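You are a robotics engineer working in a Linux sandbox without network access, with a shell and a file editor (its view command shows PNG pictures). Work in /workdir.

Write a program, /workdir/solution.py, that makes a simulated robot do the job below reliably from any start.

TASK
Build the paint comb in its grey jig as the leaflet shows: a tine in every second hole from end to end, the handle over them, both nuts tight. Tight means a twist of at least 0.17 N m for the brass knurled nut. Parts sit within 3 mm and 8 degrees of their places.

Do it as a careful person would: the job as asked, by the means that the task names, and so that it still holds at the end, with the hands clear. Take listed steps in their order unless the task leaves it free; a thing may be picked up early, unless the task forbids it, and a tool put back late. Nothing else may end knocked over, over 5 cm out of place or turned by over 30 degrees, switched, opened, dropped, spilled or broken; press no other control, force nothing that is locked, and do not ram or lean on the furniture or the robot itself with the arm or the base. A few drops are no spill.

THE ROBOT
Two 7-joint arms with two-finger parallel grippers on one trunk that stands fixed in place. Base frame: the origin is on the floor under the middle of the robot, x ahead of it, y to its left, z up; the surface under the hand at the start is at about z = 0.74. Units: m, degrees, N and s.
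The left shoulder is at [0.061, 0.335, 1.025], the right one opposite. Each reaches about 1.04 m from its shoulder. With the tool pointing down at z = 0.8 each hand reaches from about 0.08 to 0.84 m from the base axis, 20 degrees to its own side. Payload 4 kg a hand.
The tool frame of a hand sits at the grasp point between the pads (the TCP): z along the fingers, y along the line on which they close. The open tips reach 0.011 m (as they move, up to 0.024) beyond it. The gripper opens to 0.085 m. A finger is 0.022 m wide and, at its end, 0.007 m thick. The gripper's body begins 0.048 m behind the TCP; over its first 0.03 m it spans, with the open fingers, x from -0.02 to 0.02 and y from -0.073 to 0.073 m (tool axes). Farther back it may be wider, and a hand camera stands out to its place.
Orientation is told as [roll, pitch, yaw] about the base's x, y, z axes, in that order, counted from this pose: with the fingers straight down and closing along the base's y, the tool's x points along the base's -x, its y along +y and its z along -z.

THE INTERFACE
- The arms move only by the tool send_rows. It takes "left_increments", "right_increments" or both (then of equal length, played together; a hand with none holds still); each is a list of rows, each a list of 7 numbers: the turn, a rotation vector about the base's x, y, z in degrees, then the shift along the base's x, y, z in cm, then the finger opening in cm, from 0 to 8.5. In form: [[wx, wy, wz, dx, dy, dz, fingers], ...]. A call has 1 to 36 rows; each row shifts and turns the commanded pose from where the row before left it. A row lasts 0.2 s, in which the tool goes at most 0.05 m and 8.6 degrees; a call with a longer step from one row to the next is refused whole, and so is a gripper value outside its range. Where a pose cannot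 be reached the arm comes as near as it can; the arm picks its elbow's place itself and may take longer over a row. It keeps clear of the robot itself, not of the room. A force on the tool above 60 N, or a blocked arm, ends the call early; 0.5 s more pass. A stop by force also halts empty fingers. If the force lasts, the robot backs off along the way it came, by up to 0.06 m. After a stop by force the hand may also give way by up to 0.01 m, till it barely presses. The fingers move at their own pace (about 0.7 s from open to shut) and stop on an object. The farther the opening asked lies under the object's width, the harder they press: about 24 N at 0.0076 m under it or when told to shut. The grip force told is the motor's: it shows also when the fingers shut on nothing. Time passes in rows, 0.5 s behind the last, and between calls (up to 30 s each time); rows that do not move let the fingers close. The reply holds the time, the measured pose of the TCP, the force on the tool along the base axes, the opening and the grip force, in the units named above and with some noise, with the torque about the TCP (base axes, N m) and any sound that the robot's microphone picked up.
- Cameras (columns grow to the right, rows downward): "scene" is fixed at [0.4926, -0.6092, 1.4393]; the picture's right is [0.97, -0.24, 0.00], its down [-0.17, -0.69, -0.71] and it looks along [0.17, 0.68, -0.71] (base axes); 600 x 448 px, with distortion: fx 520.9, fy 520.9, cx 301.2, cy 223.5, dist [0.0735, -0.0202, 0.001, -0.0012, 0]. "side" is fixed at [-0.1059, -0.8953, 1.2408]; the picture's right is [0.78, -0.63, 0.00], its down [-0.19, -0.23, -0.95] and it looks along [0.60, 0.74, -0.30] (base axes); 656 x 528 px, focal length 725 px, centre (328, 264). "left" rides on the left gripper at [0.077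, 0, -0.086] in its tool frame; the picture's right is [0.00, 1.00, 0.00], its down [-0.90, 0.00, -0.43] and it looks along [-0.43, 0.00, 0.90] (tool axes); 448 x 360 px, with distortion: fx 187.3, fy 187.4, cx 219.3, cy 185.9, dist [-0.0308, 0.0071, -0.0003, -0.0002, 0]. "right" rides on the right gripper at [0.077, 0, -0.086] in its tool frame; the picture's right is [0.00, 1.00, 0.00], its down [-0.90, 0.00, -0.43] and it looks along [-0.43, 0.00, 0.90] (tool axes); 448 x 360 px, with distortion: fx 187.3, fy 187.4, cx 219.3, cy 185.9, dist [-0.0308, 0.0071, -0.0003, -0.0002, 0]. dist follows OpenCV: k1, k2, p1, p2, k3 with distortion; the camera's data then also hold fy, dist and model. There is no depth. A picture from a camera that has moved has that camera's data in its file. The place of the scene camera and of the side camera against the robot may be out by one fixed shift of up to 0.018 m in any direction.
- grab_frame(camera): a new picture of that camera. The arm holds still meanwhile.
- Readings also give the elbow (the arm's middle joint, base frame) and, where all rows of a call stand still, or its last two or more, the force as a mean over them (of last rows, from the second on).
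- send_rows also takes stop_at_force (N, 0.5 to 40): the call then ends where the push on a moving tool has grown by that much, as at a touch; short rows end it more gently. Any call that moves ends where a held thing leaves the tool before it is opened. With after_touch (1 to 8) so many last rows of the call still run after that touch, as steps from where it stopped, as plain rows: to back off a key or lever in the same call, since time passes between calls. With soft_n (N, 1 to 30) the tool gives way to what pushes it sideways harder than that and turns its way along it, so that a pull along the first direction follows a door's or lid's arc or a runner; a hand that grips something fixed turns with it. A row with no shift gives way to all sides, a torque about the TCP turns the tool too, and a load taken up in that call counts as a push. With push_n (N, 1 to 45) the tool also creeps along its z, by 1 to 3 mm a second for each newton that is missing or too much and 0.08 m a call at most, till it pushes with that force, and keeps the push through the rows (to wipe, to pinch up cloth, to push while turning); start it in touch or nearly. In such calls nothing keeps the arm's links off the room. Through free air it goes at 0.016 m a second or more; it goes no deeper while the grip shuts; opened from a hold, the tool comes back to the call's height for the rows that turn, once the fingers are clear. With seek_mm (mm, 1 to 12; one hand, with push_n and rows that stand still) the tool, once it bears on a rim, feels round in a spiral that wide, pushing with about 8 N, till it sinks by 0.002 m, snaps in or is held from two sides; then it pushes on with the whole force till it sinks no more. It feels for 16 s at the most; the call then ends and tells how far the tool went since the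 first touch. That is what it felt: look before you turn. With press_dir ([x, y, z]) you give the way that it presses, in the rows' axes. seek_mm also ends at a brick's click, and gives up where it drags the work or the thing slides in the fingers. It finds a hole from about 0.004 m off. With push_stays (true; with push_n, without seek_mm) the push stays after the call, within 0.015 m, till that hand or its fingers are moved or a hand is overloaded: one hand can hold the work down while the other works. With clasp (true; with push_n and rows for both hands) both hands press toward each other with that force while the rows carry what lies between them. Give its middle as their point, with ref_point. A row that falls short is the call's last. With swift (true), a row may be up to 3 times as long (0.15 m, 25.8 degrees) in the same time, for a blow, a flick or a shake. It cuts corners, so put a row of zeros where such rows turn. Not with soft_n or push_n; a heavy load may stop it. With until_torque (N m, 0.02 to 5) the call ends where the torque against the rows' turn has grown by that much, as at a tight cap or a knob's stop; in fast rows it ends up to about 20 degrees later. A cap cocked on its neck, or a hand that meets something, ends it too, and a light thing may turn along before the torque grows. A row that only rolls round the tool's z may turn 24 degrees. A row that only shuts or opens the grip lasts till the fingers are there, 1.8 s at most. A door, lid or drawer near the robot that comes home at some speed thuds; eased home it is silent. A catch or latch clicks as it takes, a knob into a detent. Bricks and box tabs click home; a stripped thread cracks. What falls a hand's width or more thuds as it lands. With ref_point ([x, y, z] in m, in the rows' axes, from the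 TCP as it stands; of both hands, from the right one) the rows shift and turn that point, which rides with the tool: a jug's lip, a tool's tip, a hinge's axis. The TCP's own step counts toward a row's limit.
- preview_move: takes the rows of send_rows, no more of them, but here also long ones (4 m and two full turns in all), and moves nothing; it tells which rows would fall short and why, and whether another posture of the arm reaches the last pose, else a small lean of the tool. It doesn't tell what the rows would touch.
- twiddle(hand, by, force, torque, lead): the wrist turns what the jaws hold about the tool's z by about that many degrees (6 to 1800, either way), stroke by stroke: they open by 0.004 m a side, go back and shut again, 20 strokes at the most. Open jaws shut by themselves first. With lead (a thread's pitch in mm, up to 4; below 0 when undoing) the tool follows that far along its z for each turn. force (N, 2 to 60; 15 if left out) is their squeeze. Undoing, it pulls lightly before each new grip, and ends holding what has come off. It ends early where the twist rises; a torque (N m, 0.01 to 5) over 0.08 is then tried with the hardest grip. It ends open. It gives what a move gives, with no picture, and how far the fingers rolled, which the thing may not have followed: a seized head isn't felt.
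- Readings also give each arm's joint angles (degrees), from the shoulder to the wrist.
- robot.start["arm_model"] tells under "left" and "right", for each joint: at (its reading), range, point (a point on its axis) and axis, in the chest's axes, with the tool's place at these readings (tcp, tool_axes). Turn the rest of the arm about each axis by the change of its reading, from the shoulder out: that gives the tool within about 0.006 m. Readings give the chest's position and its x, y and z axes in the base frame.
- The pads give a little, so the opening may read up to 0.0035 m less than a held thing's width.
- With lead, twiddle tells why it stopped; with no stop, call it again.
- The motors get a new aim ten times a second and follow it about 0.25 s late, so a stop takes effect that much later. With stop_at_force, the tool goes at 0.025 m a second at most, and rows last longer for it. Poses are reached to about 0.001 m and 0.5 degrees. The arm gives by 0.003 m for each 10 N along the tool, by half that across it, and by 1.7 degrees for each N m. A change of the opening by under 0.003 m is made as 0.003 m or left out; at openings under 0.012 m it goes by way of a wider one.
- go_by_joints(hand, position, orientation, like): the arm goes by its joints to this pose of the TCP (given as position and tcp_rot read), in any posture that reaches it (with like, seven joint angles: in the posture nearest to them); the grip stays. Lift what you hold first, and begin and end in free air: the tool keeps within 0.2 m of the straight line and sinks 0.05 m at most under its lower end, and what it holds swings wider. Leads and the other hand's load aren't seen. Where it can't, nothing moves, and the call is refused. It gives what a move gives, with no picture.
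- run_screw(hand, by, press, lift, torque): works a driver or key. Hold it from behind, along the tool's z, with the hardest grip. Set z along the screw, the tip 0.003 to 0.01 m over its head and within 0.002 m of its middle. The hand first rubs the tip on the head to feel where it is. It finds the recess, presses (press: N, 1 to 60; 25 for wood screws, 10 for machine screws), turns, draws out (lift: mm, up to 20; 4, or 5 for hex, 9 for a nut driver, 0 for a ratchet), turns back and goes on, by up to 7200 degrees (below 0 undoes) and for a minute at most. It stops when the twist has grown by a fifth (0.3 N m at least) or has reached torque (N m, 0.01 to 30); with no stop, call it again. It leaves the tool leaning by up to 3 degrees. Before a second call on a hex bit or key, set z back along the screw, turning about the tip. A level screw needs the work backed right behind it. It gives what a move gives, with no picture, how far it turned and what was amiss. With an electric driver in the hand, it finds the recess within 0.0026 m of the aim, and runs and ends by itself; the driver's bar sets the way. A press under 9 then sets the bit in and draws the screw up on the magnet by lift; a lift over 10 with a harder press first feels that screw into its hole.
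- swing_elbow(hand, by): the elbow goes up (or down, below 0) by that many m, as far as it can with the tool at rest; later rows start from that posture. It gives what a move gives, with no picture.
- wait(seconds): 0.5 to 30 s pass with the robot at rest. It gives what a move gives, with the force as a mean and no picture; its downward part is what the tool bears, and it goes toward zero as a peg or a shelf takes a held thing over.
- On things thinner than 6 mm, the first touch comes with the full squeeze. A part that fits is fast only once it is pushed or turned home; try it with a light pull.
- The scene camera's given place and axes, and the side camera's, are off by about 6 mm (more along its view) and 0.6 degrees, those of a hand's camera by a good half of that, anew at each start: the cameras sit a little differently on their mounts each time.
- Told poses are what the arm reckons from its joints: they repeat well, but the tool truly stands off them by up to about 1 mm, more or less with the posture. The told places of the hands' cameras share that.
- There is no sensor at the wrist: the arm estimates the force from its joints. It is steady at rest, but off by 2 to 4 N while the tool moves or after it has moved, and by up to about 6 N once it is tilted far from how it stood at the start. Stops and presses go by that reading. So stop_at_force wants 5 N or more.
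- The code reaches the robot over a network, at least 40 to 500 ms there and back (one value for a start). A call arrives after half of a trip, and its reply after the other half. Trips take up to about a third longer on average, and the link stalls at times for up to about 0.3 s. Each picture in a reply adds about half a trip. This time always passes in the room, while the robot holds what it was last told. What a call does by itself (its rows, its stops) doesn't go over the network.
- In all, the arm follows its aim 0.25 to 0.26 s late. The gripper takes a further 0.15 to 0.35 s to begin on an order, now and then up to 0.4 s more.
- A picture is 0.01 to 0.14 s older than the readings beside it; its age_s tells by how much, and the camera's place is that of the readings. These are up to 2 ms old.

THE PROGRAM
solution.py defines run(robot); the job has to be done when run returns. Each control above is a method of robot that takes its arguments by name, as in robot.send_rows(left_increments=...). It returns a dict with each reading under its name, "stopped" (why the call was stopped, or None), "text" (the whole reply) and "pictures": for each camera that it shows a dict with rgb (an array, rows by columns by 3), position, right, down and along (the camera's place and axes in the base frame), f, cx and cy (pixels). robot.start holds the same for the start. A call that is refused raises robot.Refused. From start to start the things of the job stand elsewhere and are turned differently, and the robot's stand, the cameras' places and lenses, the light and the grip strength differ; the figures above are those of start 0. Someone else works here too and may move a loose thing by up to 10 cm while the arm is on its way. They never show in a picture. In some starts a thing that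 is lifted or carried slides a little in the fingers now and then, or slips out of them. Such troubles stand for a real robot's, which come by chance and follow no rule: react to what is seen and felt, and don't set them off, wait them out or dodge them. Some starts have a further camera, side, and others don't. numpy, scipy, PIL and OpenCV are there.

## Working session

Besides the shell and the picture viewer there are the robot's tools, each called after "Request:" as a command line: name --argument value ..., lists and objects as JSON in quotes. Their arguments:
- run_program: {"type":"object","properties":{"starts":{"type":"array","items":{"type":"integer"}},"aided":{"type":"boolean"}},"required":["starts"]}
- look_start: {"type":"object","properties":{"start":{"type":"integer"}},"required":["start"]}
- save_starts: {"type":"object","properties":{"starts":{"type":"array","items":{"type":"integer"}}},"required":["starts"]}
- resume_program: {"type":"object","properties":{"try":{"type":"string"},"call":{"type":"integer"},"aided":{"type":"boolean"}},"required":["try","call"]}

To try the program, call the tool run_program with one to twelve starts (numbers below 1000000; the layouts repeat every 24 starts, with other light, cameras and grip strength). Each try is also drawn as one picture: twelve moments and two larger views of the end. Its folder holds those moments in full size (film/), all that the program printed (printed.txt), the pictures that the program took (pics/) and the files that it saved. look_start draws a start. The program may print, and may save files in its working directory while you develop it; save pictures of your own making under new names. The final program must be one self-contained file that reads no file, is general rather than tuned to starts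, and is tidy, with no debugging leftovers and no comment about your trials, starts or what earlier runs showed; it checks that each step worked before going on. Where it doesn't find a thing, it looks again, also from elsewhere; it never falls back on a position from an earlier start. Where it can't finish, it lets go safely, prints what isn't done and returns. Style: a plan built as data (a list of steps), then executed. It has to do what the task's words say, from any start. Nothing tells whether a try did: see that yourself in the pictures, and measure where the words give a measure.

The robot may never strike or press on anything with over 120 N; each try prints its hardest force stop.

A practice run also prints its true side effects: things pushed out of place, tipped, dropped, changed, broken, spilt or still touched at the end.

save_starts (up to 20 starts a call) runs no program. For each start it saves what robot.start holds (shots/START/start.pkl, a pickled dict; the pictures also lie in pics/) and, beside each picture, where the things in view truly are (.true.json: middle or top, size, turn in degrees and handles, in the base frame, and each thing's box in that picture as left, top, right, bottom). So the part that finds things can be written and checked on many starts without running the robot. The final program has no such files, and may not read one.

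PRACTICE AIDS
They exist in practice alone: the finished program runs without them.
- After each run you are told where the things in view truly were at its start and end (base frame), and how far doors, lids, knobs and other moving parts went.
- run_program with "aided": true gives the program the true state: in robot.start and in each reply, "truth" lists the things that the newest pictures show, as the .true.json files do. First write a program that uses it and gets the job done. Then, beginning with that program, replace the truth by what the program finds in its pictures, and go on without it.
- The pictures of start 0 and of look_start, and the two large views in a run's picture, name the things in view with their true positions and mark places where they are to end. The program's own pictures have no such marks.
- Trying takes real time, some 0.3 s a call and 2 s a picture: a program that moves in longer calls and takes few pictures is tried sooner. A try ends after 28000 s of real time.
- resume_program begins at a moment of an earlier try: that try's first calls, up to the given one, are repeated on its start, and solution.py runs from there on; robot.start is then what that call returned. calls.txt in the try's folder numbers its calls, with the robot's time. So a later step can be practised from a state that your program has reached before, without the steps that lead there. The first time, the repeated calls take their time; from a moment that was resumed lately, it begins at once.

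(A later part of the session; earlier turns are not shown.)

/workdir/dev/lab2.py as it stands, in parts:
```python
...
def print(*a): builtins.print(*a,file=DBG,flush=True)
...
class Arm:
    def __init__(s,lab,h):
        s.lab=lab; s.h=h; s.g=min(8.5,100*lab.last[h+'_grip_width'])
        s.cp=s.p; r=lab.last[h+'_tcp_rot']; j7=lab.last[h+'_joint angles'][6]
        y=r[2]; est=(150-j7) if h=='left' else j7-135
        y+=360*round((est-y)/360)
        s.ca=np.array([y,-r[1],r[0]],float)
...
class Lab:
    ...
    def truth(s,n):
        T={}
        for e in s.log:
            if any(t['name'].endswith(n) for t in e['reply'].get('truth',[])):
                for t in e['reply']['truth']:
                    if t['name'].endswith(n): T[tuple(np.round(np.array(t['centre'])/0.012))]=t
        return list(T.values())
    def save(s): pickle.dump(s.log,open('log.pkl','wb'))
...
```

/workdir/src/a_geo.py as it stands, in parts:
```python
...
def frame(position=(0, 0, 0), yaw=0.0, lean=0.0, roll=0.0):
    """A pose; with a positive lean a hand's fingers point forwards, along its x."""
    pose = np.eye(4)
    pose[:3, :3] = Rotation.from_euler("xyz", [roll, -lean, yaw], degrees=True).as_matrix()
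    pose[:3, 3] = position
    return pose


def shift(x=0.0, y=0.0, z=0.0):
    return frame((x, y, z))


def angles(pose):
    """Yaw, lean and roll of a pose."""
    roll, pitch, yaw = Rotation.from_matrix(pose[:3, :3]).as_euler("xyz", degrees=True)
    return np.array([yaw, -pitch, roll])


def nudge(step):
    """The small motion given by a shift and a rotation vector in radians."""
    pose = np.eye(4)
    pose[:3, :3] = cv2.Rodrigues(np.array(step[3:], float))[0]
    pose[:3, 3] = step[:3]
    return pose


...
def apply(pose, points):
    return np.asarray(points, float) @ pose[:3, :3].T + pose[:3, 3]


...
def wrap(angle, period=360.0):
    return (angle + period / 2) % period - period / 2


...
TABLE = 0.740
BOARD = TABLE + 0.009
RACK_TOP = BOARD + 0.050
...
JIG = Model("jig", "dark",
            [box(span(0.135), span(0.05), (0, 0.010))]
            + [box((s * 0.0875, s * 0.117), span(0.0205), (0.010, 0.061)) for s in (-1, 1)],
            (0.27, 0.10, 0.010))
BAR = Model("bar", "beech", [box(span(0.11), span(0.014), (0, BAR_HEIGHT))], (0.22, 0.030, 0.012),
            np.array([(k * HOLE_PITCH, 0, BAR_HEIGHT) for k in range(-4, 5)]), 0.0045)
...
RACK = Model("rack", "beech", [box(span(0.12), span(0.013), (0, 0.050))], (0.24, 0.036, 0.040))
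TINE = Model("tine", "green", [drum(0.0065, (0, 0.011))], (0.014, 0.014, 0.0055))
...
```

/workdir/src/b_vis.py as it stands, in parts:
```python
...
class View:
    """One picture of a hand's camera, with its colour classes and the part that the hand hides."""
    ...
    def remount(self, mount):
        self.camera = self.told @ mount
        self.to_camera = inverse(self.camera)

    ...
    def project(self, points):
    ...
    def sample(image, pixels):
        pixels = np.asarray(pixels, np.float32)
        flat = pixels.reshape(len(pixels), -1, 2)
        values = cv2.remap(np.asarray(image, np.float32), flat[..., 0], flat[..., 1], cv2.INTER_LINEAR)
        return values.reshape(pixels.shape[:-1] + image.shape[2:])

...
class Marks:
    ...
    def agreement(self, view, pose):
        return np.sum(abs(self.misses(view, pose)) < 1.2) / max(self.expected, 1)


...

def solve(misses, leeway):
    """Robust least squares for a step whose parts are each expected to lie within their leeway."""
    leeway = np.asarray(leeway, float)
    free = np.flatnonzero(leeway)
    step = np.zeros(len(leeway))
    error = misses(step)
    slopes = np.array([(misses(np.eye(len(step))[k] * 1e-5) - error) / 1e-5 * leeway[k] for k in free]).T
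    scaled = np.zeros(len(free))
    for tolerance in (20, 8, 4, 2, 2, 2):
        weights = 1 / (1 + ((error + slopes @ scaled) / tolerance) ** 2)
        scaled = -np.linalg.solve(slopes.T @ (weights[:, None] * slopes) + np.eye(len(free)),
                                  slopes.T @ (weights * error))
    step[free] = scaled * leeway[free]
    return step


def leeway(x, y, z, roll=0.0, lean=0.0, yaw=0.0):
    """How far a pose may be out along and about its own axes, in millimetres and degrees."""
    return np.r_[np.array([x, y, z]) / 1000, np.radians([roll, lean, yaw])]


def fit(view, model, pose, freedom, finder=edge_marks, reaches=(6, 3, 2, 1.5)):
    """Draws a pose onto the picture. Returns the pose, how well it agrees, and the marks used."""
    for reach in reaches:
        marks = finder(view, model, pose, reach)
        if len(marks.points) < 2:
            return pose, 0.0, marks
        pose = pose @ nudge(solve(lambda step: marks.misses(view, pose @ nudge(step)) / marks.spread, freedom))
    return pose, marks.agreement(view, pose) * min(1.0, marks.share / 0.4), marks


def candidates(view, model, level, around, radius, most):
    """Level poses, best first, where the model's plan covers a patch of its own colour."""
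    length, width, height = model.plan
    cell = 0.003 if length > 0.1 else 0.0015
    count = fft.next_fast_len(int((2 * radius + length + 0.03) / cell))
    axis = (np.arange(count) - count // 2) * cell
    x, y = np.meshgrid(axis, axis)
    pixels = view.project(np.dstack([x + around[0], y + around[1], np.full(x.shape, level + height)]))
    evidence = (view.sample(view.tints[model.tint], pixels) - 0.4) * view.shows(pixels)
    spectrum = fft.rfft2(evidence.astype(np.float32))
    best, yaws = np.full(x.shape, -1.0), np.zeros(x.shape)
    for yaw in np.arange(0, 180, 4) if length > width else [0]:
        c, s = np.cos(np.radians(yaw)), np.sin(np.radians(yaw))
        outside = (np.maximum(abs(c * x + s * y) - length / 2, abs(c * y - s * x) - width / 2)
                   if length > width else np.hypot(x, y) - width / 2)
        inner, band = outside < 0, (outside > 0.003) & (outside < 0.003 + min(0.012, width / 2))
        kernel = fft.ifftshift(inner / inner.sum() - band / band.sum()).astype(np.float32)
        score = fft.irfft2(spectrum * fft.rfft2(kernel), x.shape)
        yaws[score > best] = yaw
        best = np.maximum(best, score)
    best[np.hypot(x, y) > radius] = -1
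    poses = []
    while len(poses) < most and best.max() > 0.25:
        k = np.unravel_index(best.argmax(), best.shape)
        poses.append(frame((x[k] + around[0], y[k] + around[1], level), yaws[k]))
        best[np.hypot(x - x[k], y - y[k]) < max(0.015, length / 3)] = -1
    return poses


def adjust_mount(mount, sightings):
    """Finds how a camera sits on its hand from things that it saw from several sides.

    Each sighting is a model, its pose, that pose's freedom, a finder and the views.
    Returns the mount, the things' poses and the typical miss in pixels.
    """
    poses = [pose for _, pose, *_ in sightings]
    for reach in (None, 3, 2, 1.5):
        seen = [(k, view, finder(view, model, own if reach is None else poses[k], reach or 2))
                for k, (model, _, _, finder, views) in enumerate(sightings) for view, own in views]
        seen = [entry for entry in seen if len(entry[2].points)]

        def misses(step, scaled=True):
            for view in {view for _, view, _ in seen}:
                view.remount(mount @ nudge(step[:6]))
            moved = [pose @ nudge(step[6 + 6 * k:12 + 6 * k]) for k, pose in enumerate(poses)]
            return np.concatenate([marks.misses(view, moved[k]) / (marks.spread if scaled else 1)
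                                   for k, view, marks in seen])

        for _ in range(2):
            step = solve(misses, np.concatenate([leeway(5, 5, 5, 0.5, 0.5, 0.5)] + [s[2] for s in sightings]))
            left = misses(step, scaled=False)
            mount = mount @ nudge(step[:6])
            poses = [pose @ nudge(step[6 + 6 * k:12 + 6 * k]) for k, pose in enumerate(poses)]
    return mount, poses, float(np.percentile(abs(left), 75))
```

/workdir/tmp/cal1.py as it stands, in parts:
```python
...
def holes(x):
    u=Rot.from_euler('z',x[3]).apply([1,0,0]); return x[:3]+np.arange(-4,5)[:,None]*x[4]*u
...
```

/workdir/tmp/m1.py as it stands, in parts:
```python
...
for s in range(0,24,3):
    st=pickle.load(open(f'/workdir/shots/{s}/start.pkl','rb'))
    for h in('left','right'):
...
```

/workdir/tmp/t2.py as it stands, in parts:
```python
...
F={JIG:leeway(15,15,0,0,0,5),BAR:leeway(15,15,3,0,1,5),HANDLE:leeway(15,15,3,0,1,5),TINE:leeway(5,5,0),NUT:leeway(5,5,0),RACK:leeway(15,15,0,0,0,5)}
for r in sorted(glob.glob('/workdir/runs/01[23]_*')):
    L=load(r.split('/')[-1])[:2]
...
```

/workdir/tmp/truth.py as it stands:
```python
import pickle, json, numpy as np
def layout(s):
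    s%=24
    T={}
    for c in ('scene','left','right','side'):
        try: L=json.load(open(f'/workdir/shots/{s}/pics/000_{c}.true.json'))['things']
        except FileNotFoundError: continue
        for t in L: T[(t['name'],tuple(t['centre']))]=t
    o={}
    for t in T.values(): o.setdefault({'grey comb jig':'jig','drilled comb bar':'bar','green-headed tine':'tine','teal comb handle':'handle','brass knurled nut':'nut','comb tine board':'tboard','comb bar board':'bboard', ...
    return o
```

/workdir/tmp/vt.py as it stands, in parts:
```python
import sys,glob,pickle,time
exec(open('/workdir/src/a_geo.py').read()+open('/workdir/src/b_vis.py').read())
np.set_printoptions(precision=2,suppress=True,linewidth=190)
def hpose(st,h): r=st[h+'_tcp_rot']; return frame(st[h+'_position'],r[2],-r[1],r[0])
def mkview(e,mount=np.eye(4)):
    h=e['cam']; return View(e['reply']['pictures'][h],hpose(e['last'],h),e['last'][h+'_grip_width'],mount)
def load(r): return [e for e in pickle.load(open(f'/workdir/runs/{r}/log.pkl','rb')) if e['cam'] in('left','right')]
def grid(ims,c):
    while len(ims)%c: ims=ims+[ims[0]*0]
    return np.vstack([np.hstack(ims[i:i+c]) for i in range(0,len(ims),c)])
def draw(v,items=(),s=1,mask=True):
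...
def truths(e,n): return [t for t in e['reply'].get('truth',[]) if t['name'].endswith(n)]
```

```bash
cd /workdir; python - <<'E'
s=open('src/b_vis.py').read()
a=s.index('def solve('); b=s.index('def leeway(')
s=s[:a]+'''def solve(misses, leeway, step):
    """Improves a step by robust least squares; each of its parts is expected to lie within its leeway."""
    free = np.flatnonzero(leeway)
    error = misses(step)
    slopes = np.array([misses(step + 1e-5 * np.eye(len(step))[k]) - error for k in free]).T / 1e-5 * leeway[free]
    scaled = step[free] / leeway[free]
    error = error - slopes @ scaled
    for tolerance in (20, 8, 4, 2, 2, 2):
        weights = 1 / (1 + ((error + slopes @ scaled) / tolerance) ** 2)
        scaled = -np.linalg.solve(slopes.T @ (weights[:, None] * slopes) + np.eye(len(free)),
                                  slopes.T @ (weights * error))
    step = np.zeros(len(step))
    step[free] = scaled * leeway[free]
    return step


'''+s[b:]
a=s.index('def fit('); b=s.index('def candidates(')
s=s[:a]+'''def fit(view, model, guess, freedom, finder=edge_marks, reaches=(6, 3, 2, 1.5)):
    """Draws a pose onto the picture. Returns the pose and how well it agrees, from 0 to 1."""
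    pose, step = guess, np.zeros(6)
    for reach in reaches:
        marks = finder(view, model, pose, reach)
        if len(marks.points) < 2:
            return guess, 0.0
        step = solve(lambda trial: marks.misses(view, guess @ nudge(trial)) / marks.spread, freedom, step)
        pose = guess @ nudge(step)
    return pose, marks.agreement(view, pose) * min(1.0, marks.share / 0.4)


'''+s[b:]
a=s.index('def adjust_mount(')
s=s[:a]+'''def adjust_mount(points, doubt, sightings):
    """Finds how a camera truly sits on its hand from points that it saw from several sides.

    The points' heights are known within doubt; a sighting is a view, a point's number and its pixel.
    Returns the mount and the typical miss in pixels.
    """
    def misses(step):
        mount, moved = nudge(step[:6]), points + step[6:].reshape(-1, 3)
        for view in {view for view, _, _ in sightings}:
            view.remount(mount)
        return np.concatenate([view.project(moved[k]) - pixel for view, k, pixel in sightings])

    freedom = np.r_[leeway(4, 4, 4, 0.4, 0.4, 0.4), np.tile([0.02, 0.02, doubt], len(points))]
    step = np.zeros(len(freedom))
    for _ in range(4):
        step = solve(lambda trial: misses(trial) / 0.4, freedom, step)
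    return nudge(step[:6]), float(np.percentile(abs(misses(step)), 80))


'''
open('src/b_vis.py','w').write(s)
E
cat > tmp/t3.py <<'E'
exec(open('/workdir/tmp/vt.py').read())
def show(m): return np.r_[m[:3,3]*1e3,Rotation.from_matrix(m[:3,:3]).as_rotvec(degrees=True)]
L=load('005_start1')
views=[]
for e in L[6:19]:
    v=mkview(e); T=frame((.661,.422,BOARD),-13)
    T,q=fit(v,BAR,T,leeway(15,15,5,0,1,5),reaches=(12,6,3,2))
    T2,q2=fit(v,BAR,T,leeway(3,3,3,0,1,1),hole_marks,(4,2))
    K=BAR.holes[[0,4,8]]
    views.append((v,v.project(apply(T2,K))))
P0=apply(T2,K)
for sub in (range(13),(0,2,4,6),(0,7,8,10),(1,8,9,11,6),(0,2,8,7,10)):
  for doubt in (.01,.0005):
    P=P0.copy(); P[:,2]=.765
    m,res=adjust_mount(P,doubt,[(views[i][0],k,views[i][1][k]) for i in sub for k in range(3)])
    v=views[4][0]; v.remount(m); T,q=fit(v,BAR,frame((.661,.423,BOARD),-13),leeway(3,3,10,0,1,1),hole_marks,(4,2))
    print(list(sub),doubt,show(m),'%.2f'%res,T[:3,3]*1e3)
    if len(sub)==13 and doubt<.001: np.save('/workdir/tmp/m005.npy',m)
for r in sorted(glob.glob('/workdir/runs/013_*')):
    L=[e for e in load(r.split('/')[-1]) if e['tag'] in('rack','nut') or e['tag']=='survey' and e['cam']=='right']
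    if len(L)<4: continue
    tr=sorted({tuple(t['centre']) for e in L for t in truths(e,'tine')})
    S=[]; V=[mkview(e) for e in L]
    for v in V:
        for T in candidates(v,TINE,RACK_TOP,tr[2],.15,5):
            T,q=fit(v,TINE,T,leeway(5,5,0)); k=np.argmin([np.hypot(*(T[:2,3]-c[:2])) for c in tr])
            if q>.8: S.append((v,k,v.project(apply(T,[0,0,.0055]))))
    m,res=adjust_mount(np.array([[*c[:2],RACK_TOP+.0055] for c in tr]),.0005,S); np.save(f'/workdir/tmp/mR{r[-2:]}.npy',m)
    v=V[2]; v.remount(m); P=np.array([fit(v,TINE,frame([*c[:2],RACK_TOP]),leeway(5,5,0))[0][:3,3] for c in tr])
    print(r[-11:],len(S),show(m),'%.2f'%res,(P-tr).mean(0)[:2]*1e3,np.linalg.norm(np.diff(P,axis=0),axis=1)*1e3)
E
python tmp/t3.py
```

```text
[0, 1, 2, 3, 4, 5, 6, 7, 8, 9, 10, 11, 12] 0.01 [-0.23  1.45  5.19 -0.26  0.25 -0.14] 0.17 [661.56 423.27 748.67]
[0, 1, 2, 3, 4, 5, 6, 7, 8, 9, 10, 11, 12] 0.0005 [-0.24  1.48  5.21 -0.25  0.25 -0.14] 0.17 [661.54 423.27 748.66]
[0, 2, 4, 6] 0.01 [ 0.62  1.86  0.19 -0.19 -0.03 -0.02] 0.10 [663.53 423.15 753.3 ]
[0, 2, 4, 6] 0.0005 [ 0.61  2.2   0.21 -0.19 -0.03 -0.02] 0.10 [663.2  423.15 753.43]
[0, 7, 8, 10] 0.01 [-0.24  1.7   5.   -0.18  0.24 -0.2 ] 0.22 [661.63 423.31 748.88]
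[0, 7, 8, 10] 0.0005 [-0.23  1.67  4.97 -0.19  0.24 -0.2 ] 0.22 [661.66 423.31 748.9 ]
[1, 8, 9, 11, 6] 0.01 [-0.31  1.62  4.52 -0.22  0.28 -0.18] 0.16 [661.81 423.27 749.31]
[1, 8, 9, 11, 6] 0.0005 [-0.31  1.69  4.64 -0.21  0.28 -0.18] 0.16 [661.7  423.27 749.23]
[0, 2, 8, 7, 10] 0.01 [-0.09  1.4   4.84 -0.23  0.19 -0.19] 0.19 [661.83 423.28 748.94]
[0, 2, 8, 7, 10] 0.0005 [-0.11  1.64  5.08 -0.19  0.2  -0.2 ] 0.19 [661.64 423.29 748.78]
013_start24 27 [-1.23  1.48 -1.61 -0.54  0.02 -0.03] 0.18 [0.86 0.11] [49.88 49.73 49.38 49.71]
013_start27 29 [ 1.4  -0.93 -9.01 -0.14 -0.15  0.12] 0.20 [0.58 0.42] [49.84 49.93 49.87 50.35]
013_start29 31 [-2.3  -1.69 -3.89 -0.35 -0.09  0.06] 0.16 [0.18 0.1 ] [50.18 49.91 49.83 50.22]
013_start30 32 [-3.41 -2.59  3.37 -0.18  0.11 -0.35] 0.15 [ 0.87 -0.6 ] [50.39 49.99 50.02 50.31]
013_start32 31 [-1.59 -3.01 -4.83  0.2   0.49 -0.25] 0.11 [ 0.05 -0.22] [50.08 49.94 49.91 50.  ]
013_start33 27 [-0.22 -0.87 -5.35 -0.18  0.08 -0.04] 0.24 [0.17 0.33] [49.84 50.05 49.58 50.21]
013_start38 31 [ 3.98  3.45  3.64  0.05  0.49 -0.21] 0.18 [0.21 0.31] [50.27 49.94 50.26 50.09]
013_start41 25 [ 2.71  0.26 -7.67 -0.13  0.03 -0.26] 0.19 [-0.05 -0.53] [50.34 49.57 49.81 50.07]
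013_start46 31 [ 1.62 -0.15  6.24  0.02  0.31  0.02] 0.15 [0.44 0.4 ] [50.26 49.75 50.09 49.81]
013_start47 28 [-0.94  0.76  0.53 -0.33  0.1   0.46] 0.15 [ 0.95 -0.06] [50.06 49.79 50.03 50.14]
013_start52 30 [ 1.55 -0.49  6.78 -0.21  0.09  0.1 ] 0.20 [0.36 0.46] [50.13 49.81 49.9  50.06]
```

```bash
cd /workdir; sed -i 's/leeway(4, 4, 4, 0.4, 0.4, 0.4)/leeway(3, 3, 6, 0.4, 0.4, 0.4)/' src/b_vis.py; cat > tmp/t4.py <<'E'
exec(open('/workdir/tmp/vt.py').read())
ims=[]
m=np.load('/workdir/tmp/m005.npy')
for e in load('005_start1'):
    if e['tag']=='jig':
        v=mkview(e,m); T,q=fit(v,JIG,frame((.678,.15,TABLE),-90),leeway(5,5,0,0,0,2)); print(T[:3,3]*1e3,angles(T),'%.2f'%q)
        if len(ims)<4 and e['last']['left_position'][1] in (0,) or len(ims)<2 and q>.5: ims.append(draw(v,[(JIG,T)],2,False))
for r in ('24','41'):
    m=np.load(f'/workdir/tmp/mR{r}.npy')
    L=[e for e in load('013_start'+r) if e['tag']=='rack']
    tr=np.array(sorted({tuple(t['centre']) for e in L for t in truths(e,'tine')})); d=tr[-1]-tr[0]
    e=L[1]; v=mkview(e,m); T=frame((*tr[2][:2],BOARD),np.degrees(np.arctan2(d[1],d[0]))); ims.append(draw(v,[(RACK,T)],2,False))
cv2.imwrite('/workdir/tmp/a.png',grid(ims,2))
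E
python tmp/t4.py
```

```text
[678.67 150.67 740.  ] [-89.8  -0.    0. ] 0.78
[678.54 150.66 740.  ] [-89.81  -0.     0.  ] 0.99
[678.57 150.73 740.  ] [-89.81  -0.     0.  ] 0.85
[678.67 150.11 740.  ] [-89.8  -0.    0. ] 0.62
[678.69 150.57 740.  ] [-89.82  -0.     0.  ] 0.75
[678.88 151.08 740.  ] [-89.75  -0.     0.  ] 0.24
[678.42 151.21 740.  ] [-89.94  -0.     0.  ] 0.68
[678.57 150.72 740.  ] [-89.86  -0.     0.  ] 0.82
[678.67 150.43 740.  ] [-89.85  -0.     0.  ] 0.84
[679.77 150.98 740.  ] [-89.75  -0.     0.  ] 0.66
[678.16 150.86 740.  ] [-89.82  -0.     0.  ] 0.92
```

View /workdir/tmp/a.png

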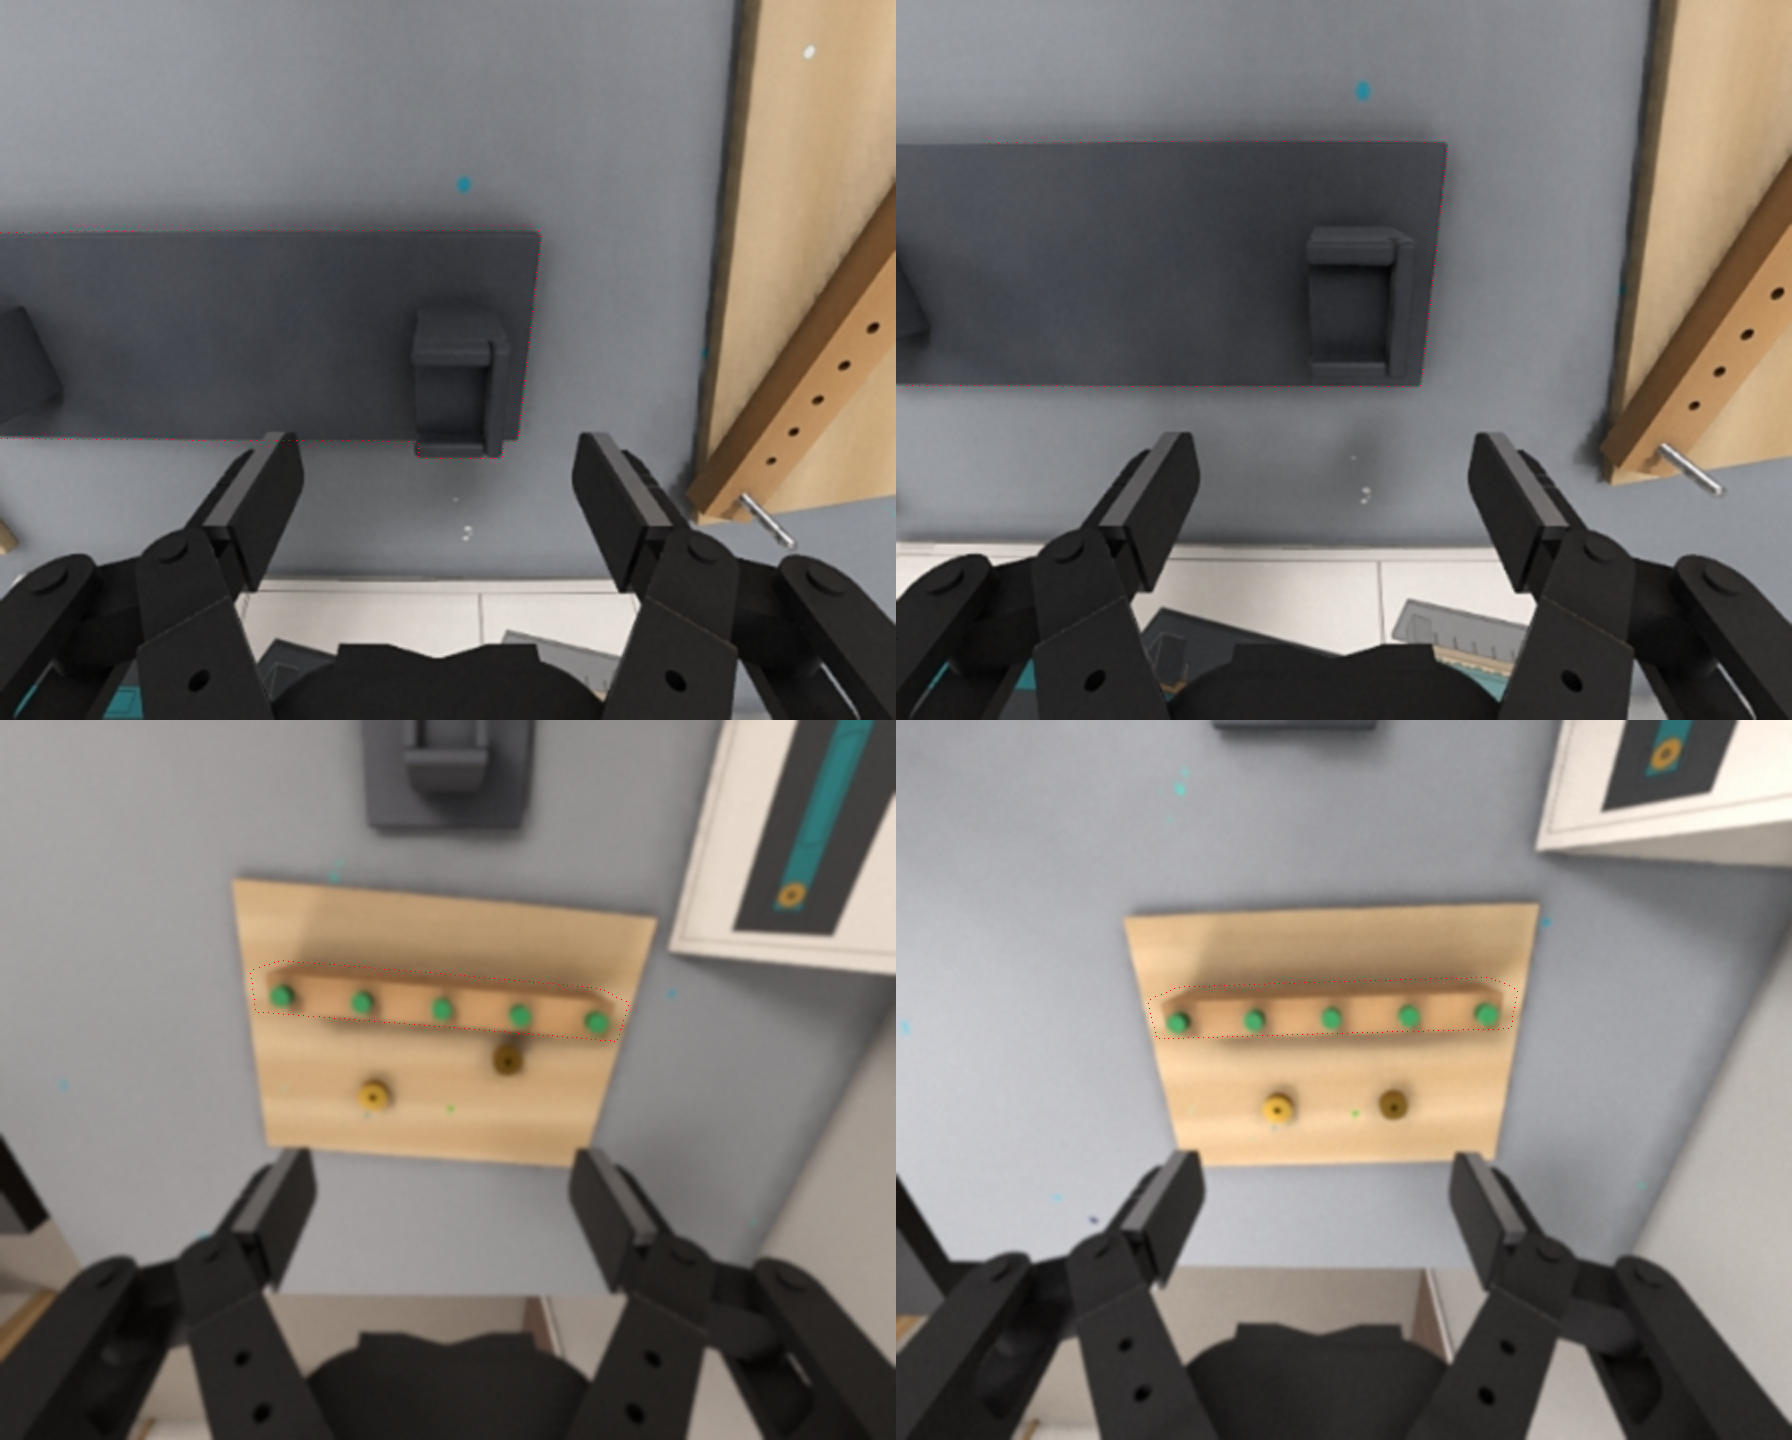

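```bash
cd /workdir; sed -i 's/^RACK = .*/RACK = Model("rack", "beech", [box(span(0.11), span(0.011), (0, 0.050))], (0.22, 0.030, 0.040))/' src/a_geo.py; cat > tmp/t5.py <<'E'
exec(open('/workdir/tmp/vt.py').read())
exec(open('/workdir/tmp/truth.py').read())
ims=[]
for s in (0,4,9,10,17,23):
    p=pickle.load(open(f'/workdir/shots/{s}/start.pkl','rb'))['pictures']['scene']
    v=View(p,shift(9,9,0),.08,np.eye(4))
    X,Y=np.meshgrid(np.arange(.2,1.0,.0025),np.arange(.7,-.5,-.0025))
    im=v.sample(v.rgb,v.project(np.dstack([X,Y,X*0+.74])))[:,:,::-1].astype(np.uint8).copy()
    for x in (.3,.4,.5): im[::4,int((x-.2)/.0025)]=(0,0,255)
    im[int(.7/.0025),::4]=(0,0,255); cv2.putText(im,str(s),(5,20),0,.7,(0,0,255),2)
    ims.append(im)
cv2.imwrite('/workdir/tmp/a.png',grid(ims,6))
D={'left':[],'right':[]}
for r in glob.glob('/workdir/runs/01[23]_*'):
    if r.endswith('42'): continue
    for e in load(r.split('/')[-1]):
        h=e['cam']; st=e['last']; p=st[h+'_position']; b=np.degrees(np.arctan2(p[1]-(.335 if h=='left' else -.335),p[0]-.061)); j=st[h+'_joint angles'][6]; y=st[h+'_tcp_rot'][2]
        D[h].append((j,b,wrap(y-b+(j if h=='left' else -j)-180)+180))
for h in D:
    A=np.array(D[h])
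    for lo in range(-180,180,60):
        k=(A[:,0]>=lo)&(A[:,0]<lo+60)
        if k.any(): print(h,lo,k.sum(),np.percentile(A[k,2],[0,50,100]))
for r in sorted(glob.glob('/workdir/runs/013_*'))[:6]:
    m=np.load(f'/workdir/tmp/mR{r[-2:]}.npy') if not r.endswith('42') else None
    out=[]
    for e in load(r.split('/')[-1]):
        if e['tag'] in('rack','nut'):
            v=mkview(e,m); c=np.array(sorted(t['centre'] for t in layout(int(r[-2:]))['tine'] for t in [t])[2]) if 0 else np.array(sorted(t['centre'] for t in layout(int(r[-2:]))['tine'])[2])
            C=candidates(v,RACK,BOARD,c,.13,1)
            if C: T,q=fit(v,RACK,C[0],leeway(15,15,0,0,0,5)); out.append('%.2f/%.0f'%(q,1e3*np.hypot(*(T[:2,3]-c[:2]))))
            else: out.append('-')
    print(r[-2:],out)
E
python tmp/t5.py
```

```text
left -180 10 [179.23 188.04 194.3 ]
left -120 4 [186.54 192.92 202.77]
left -60 23 [169.28 182.89 198.34]
left 0 39 [166.71 184.02 193.51]
left 60 8 [160.46 172.8  184.97]
left 120 26 [155.12 172.72 180.28]
right -120 33 [168.66 180.9  197.27]
right -60 11 [178.72 187.41 193.19]
right 0 5 [187.92 197.26 200.29]
right 60 6 [184.76 189.42 192.42]
right 120 25 [190.   199.25 210.56]
24 ['0.47/2', '0.62/1', '0.39/16', '0.38/18', '0.10/65', '0.40/20']
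27 ['0.60/2', '0.70/1', '0.70/3', '0.44/20', '0.56/2', '0.24/26']
29 ['0.73/2', '0.57/2', '0.55/2', '0.31/20', '0.00/40', '0.62/2']
30 ['0.60/1', '0.49/3', '0.49/3', '0.33/21', '0.42/2', '0.26/121']
32 ['0.57/2', '0.58/0', '0.48/2', '0.42/18', '0.48/20', '0.17/26']
33 ['0.65/2', '0.71/0', '0.66/2', '0.38/15', '0.16/26', '-']
```

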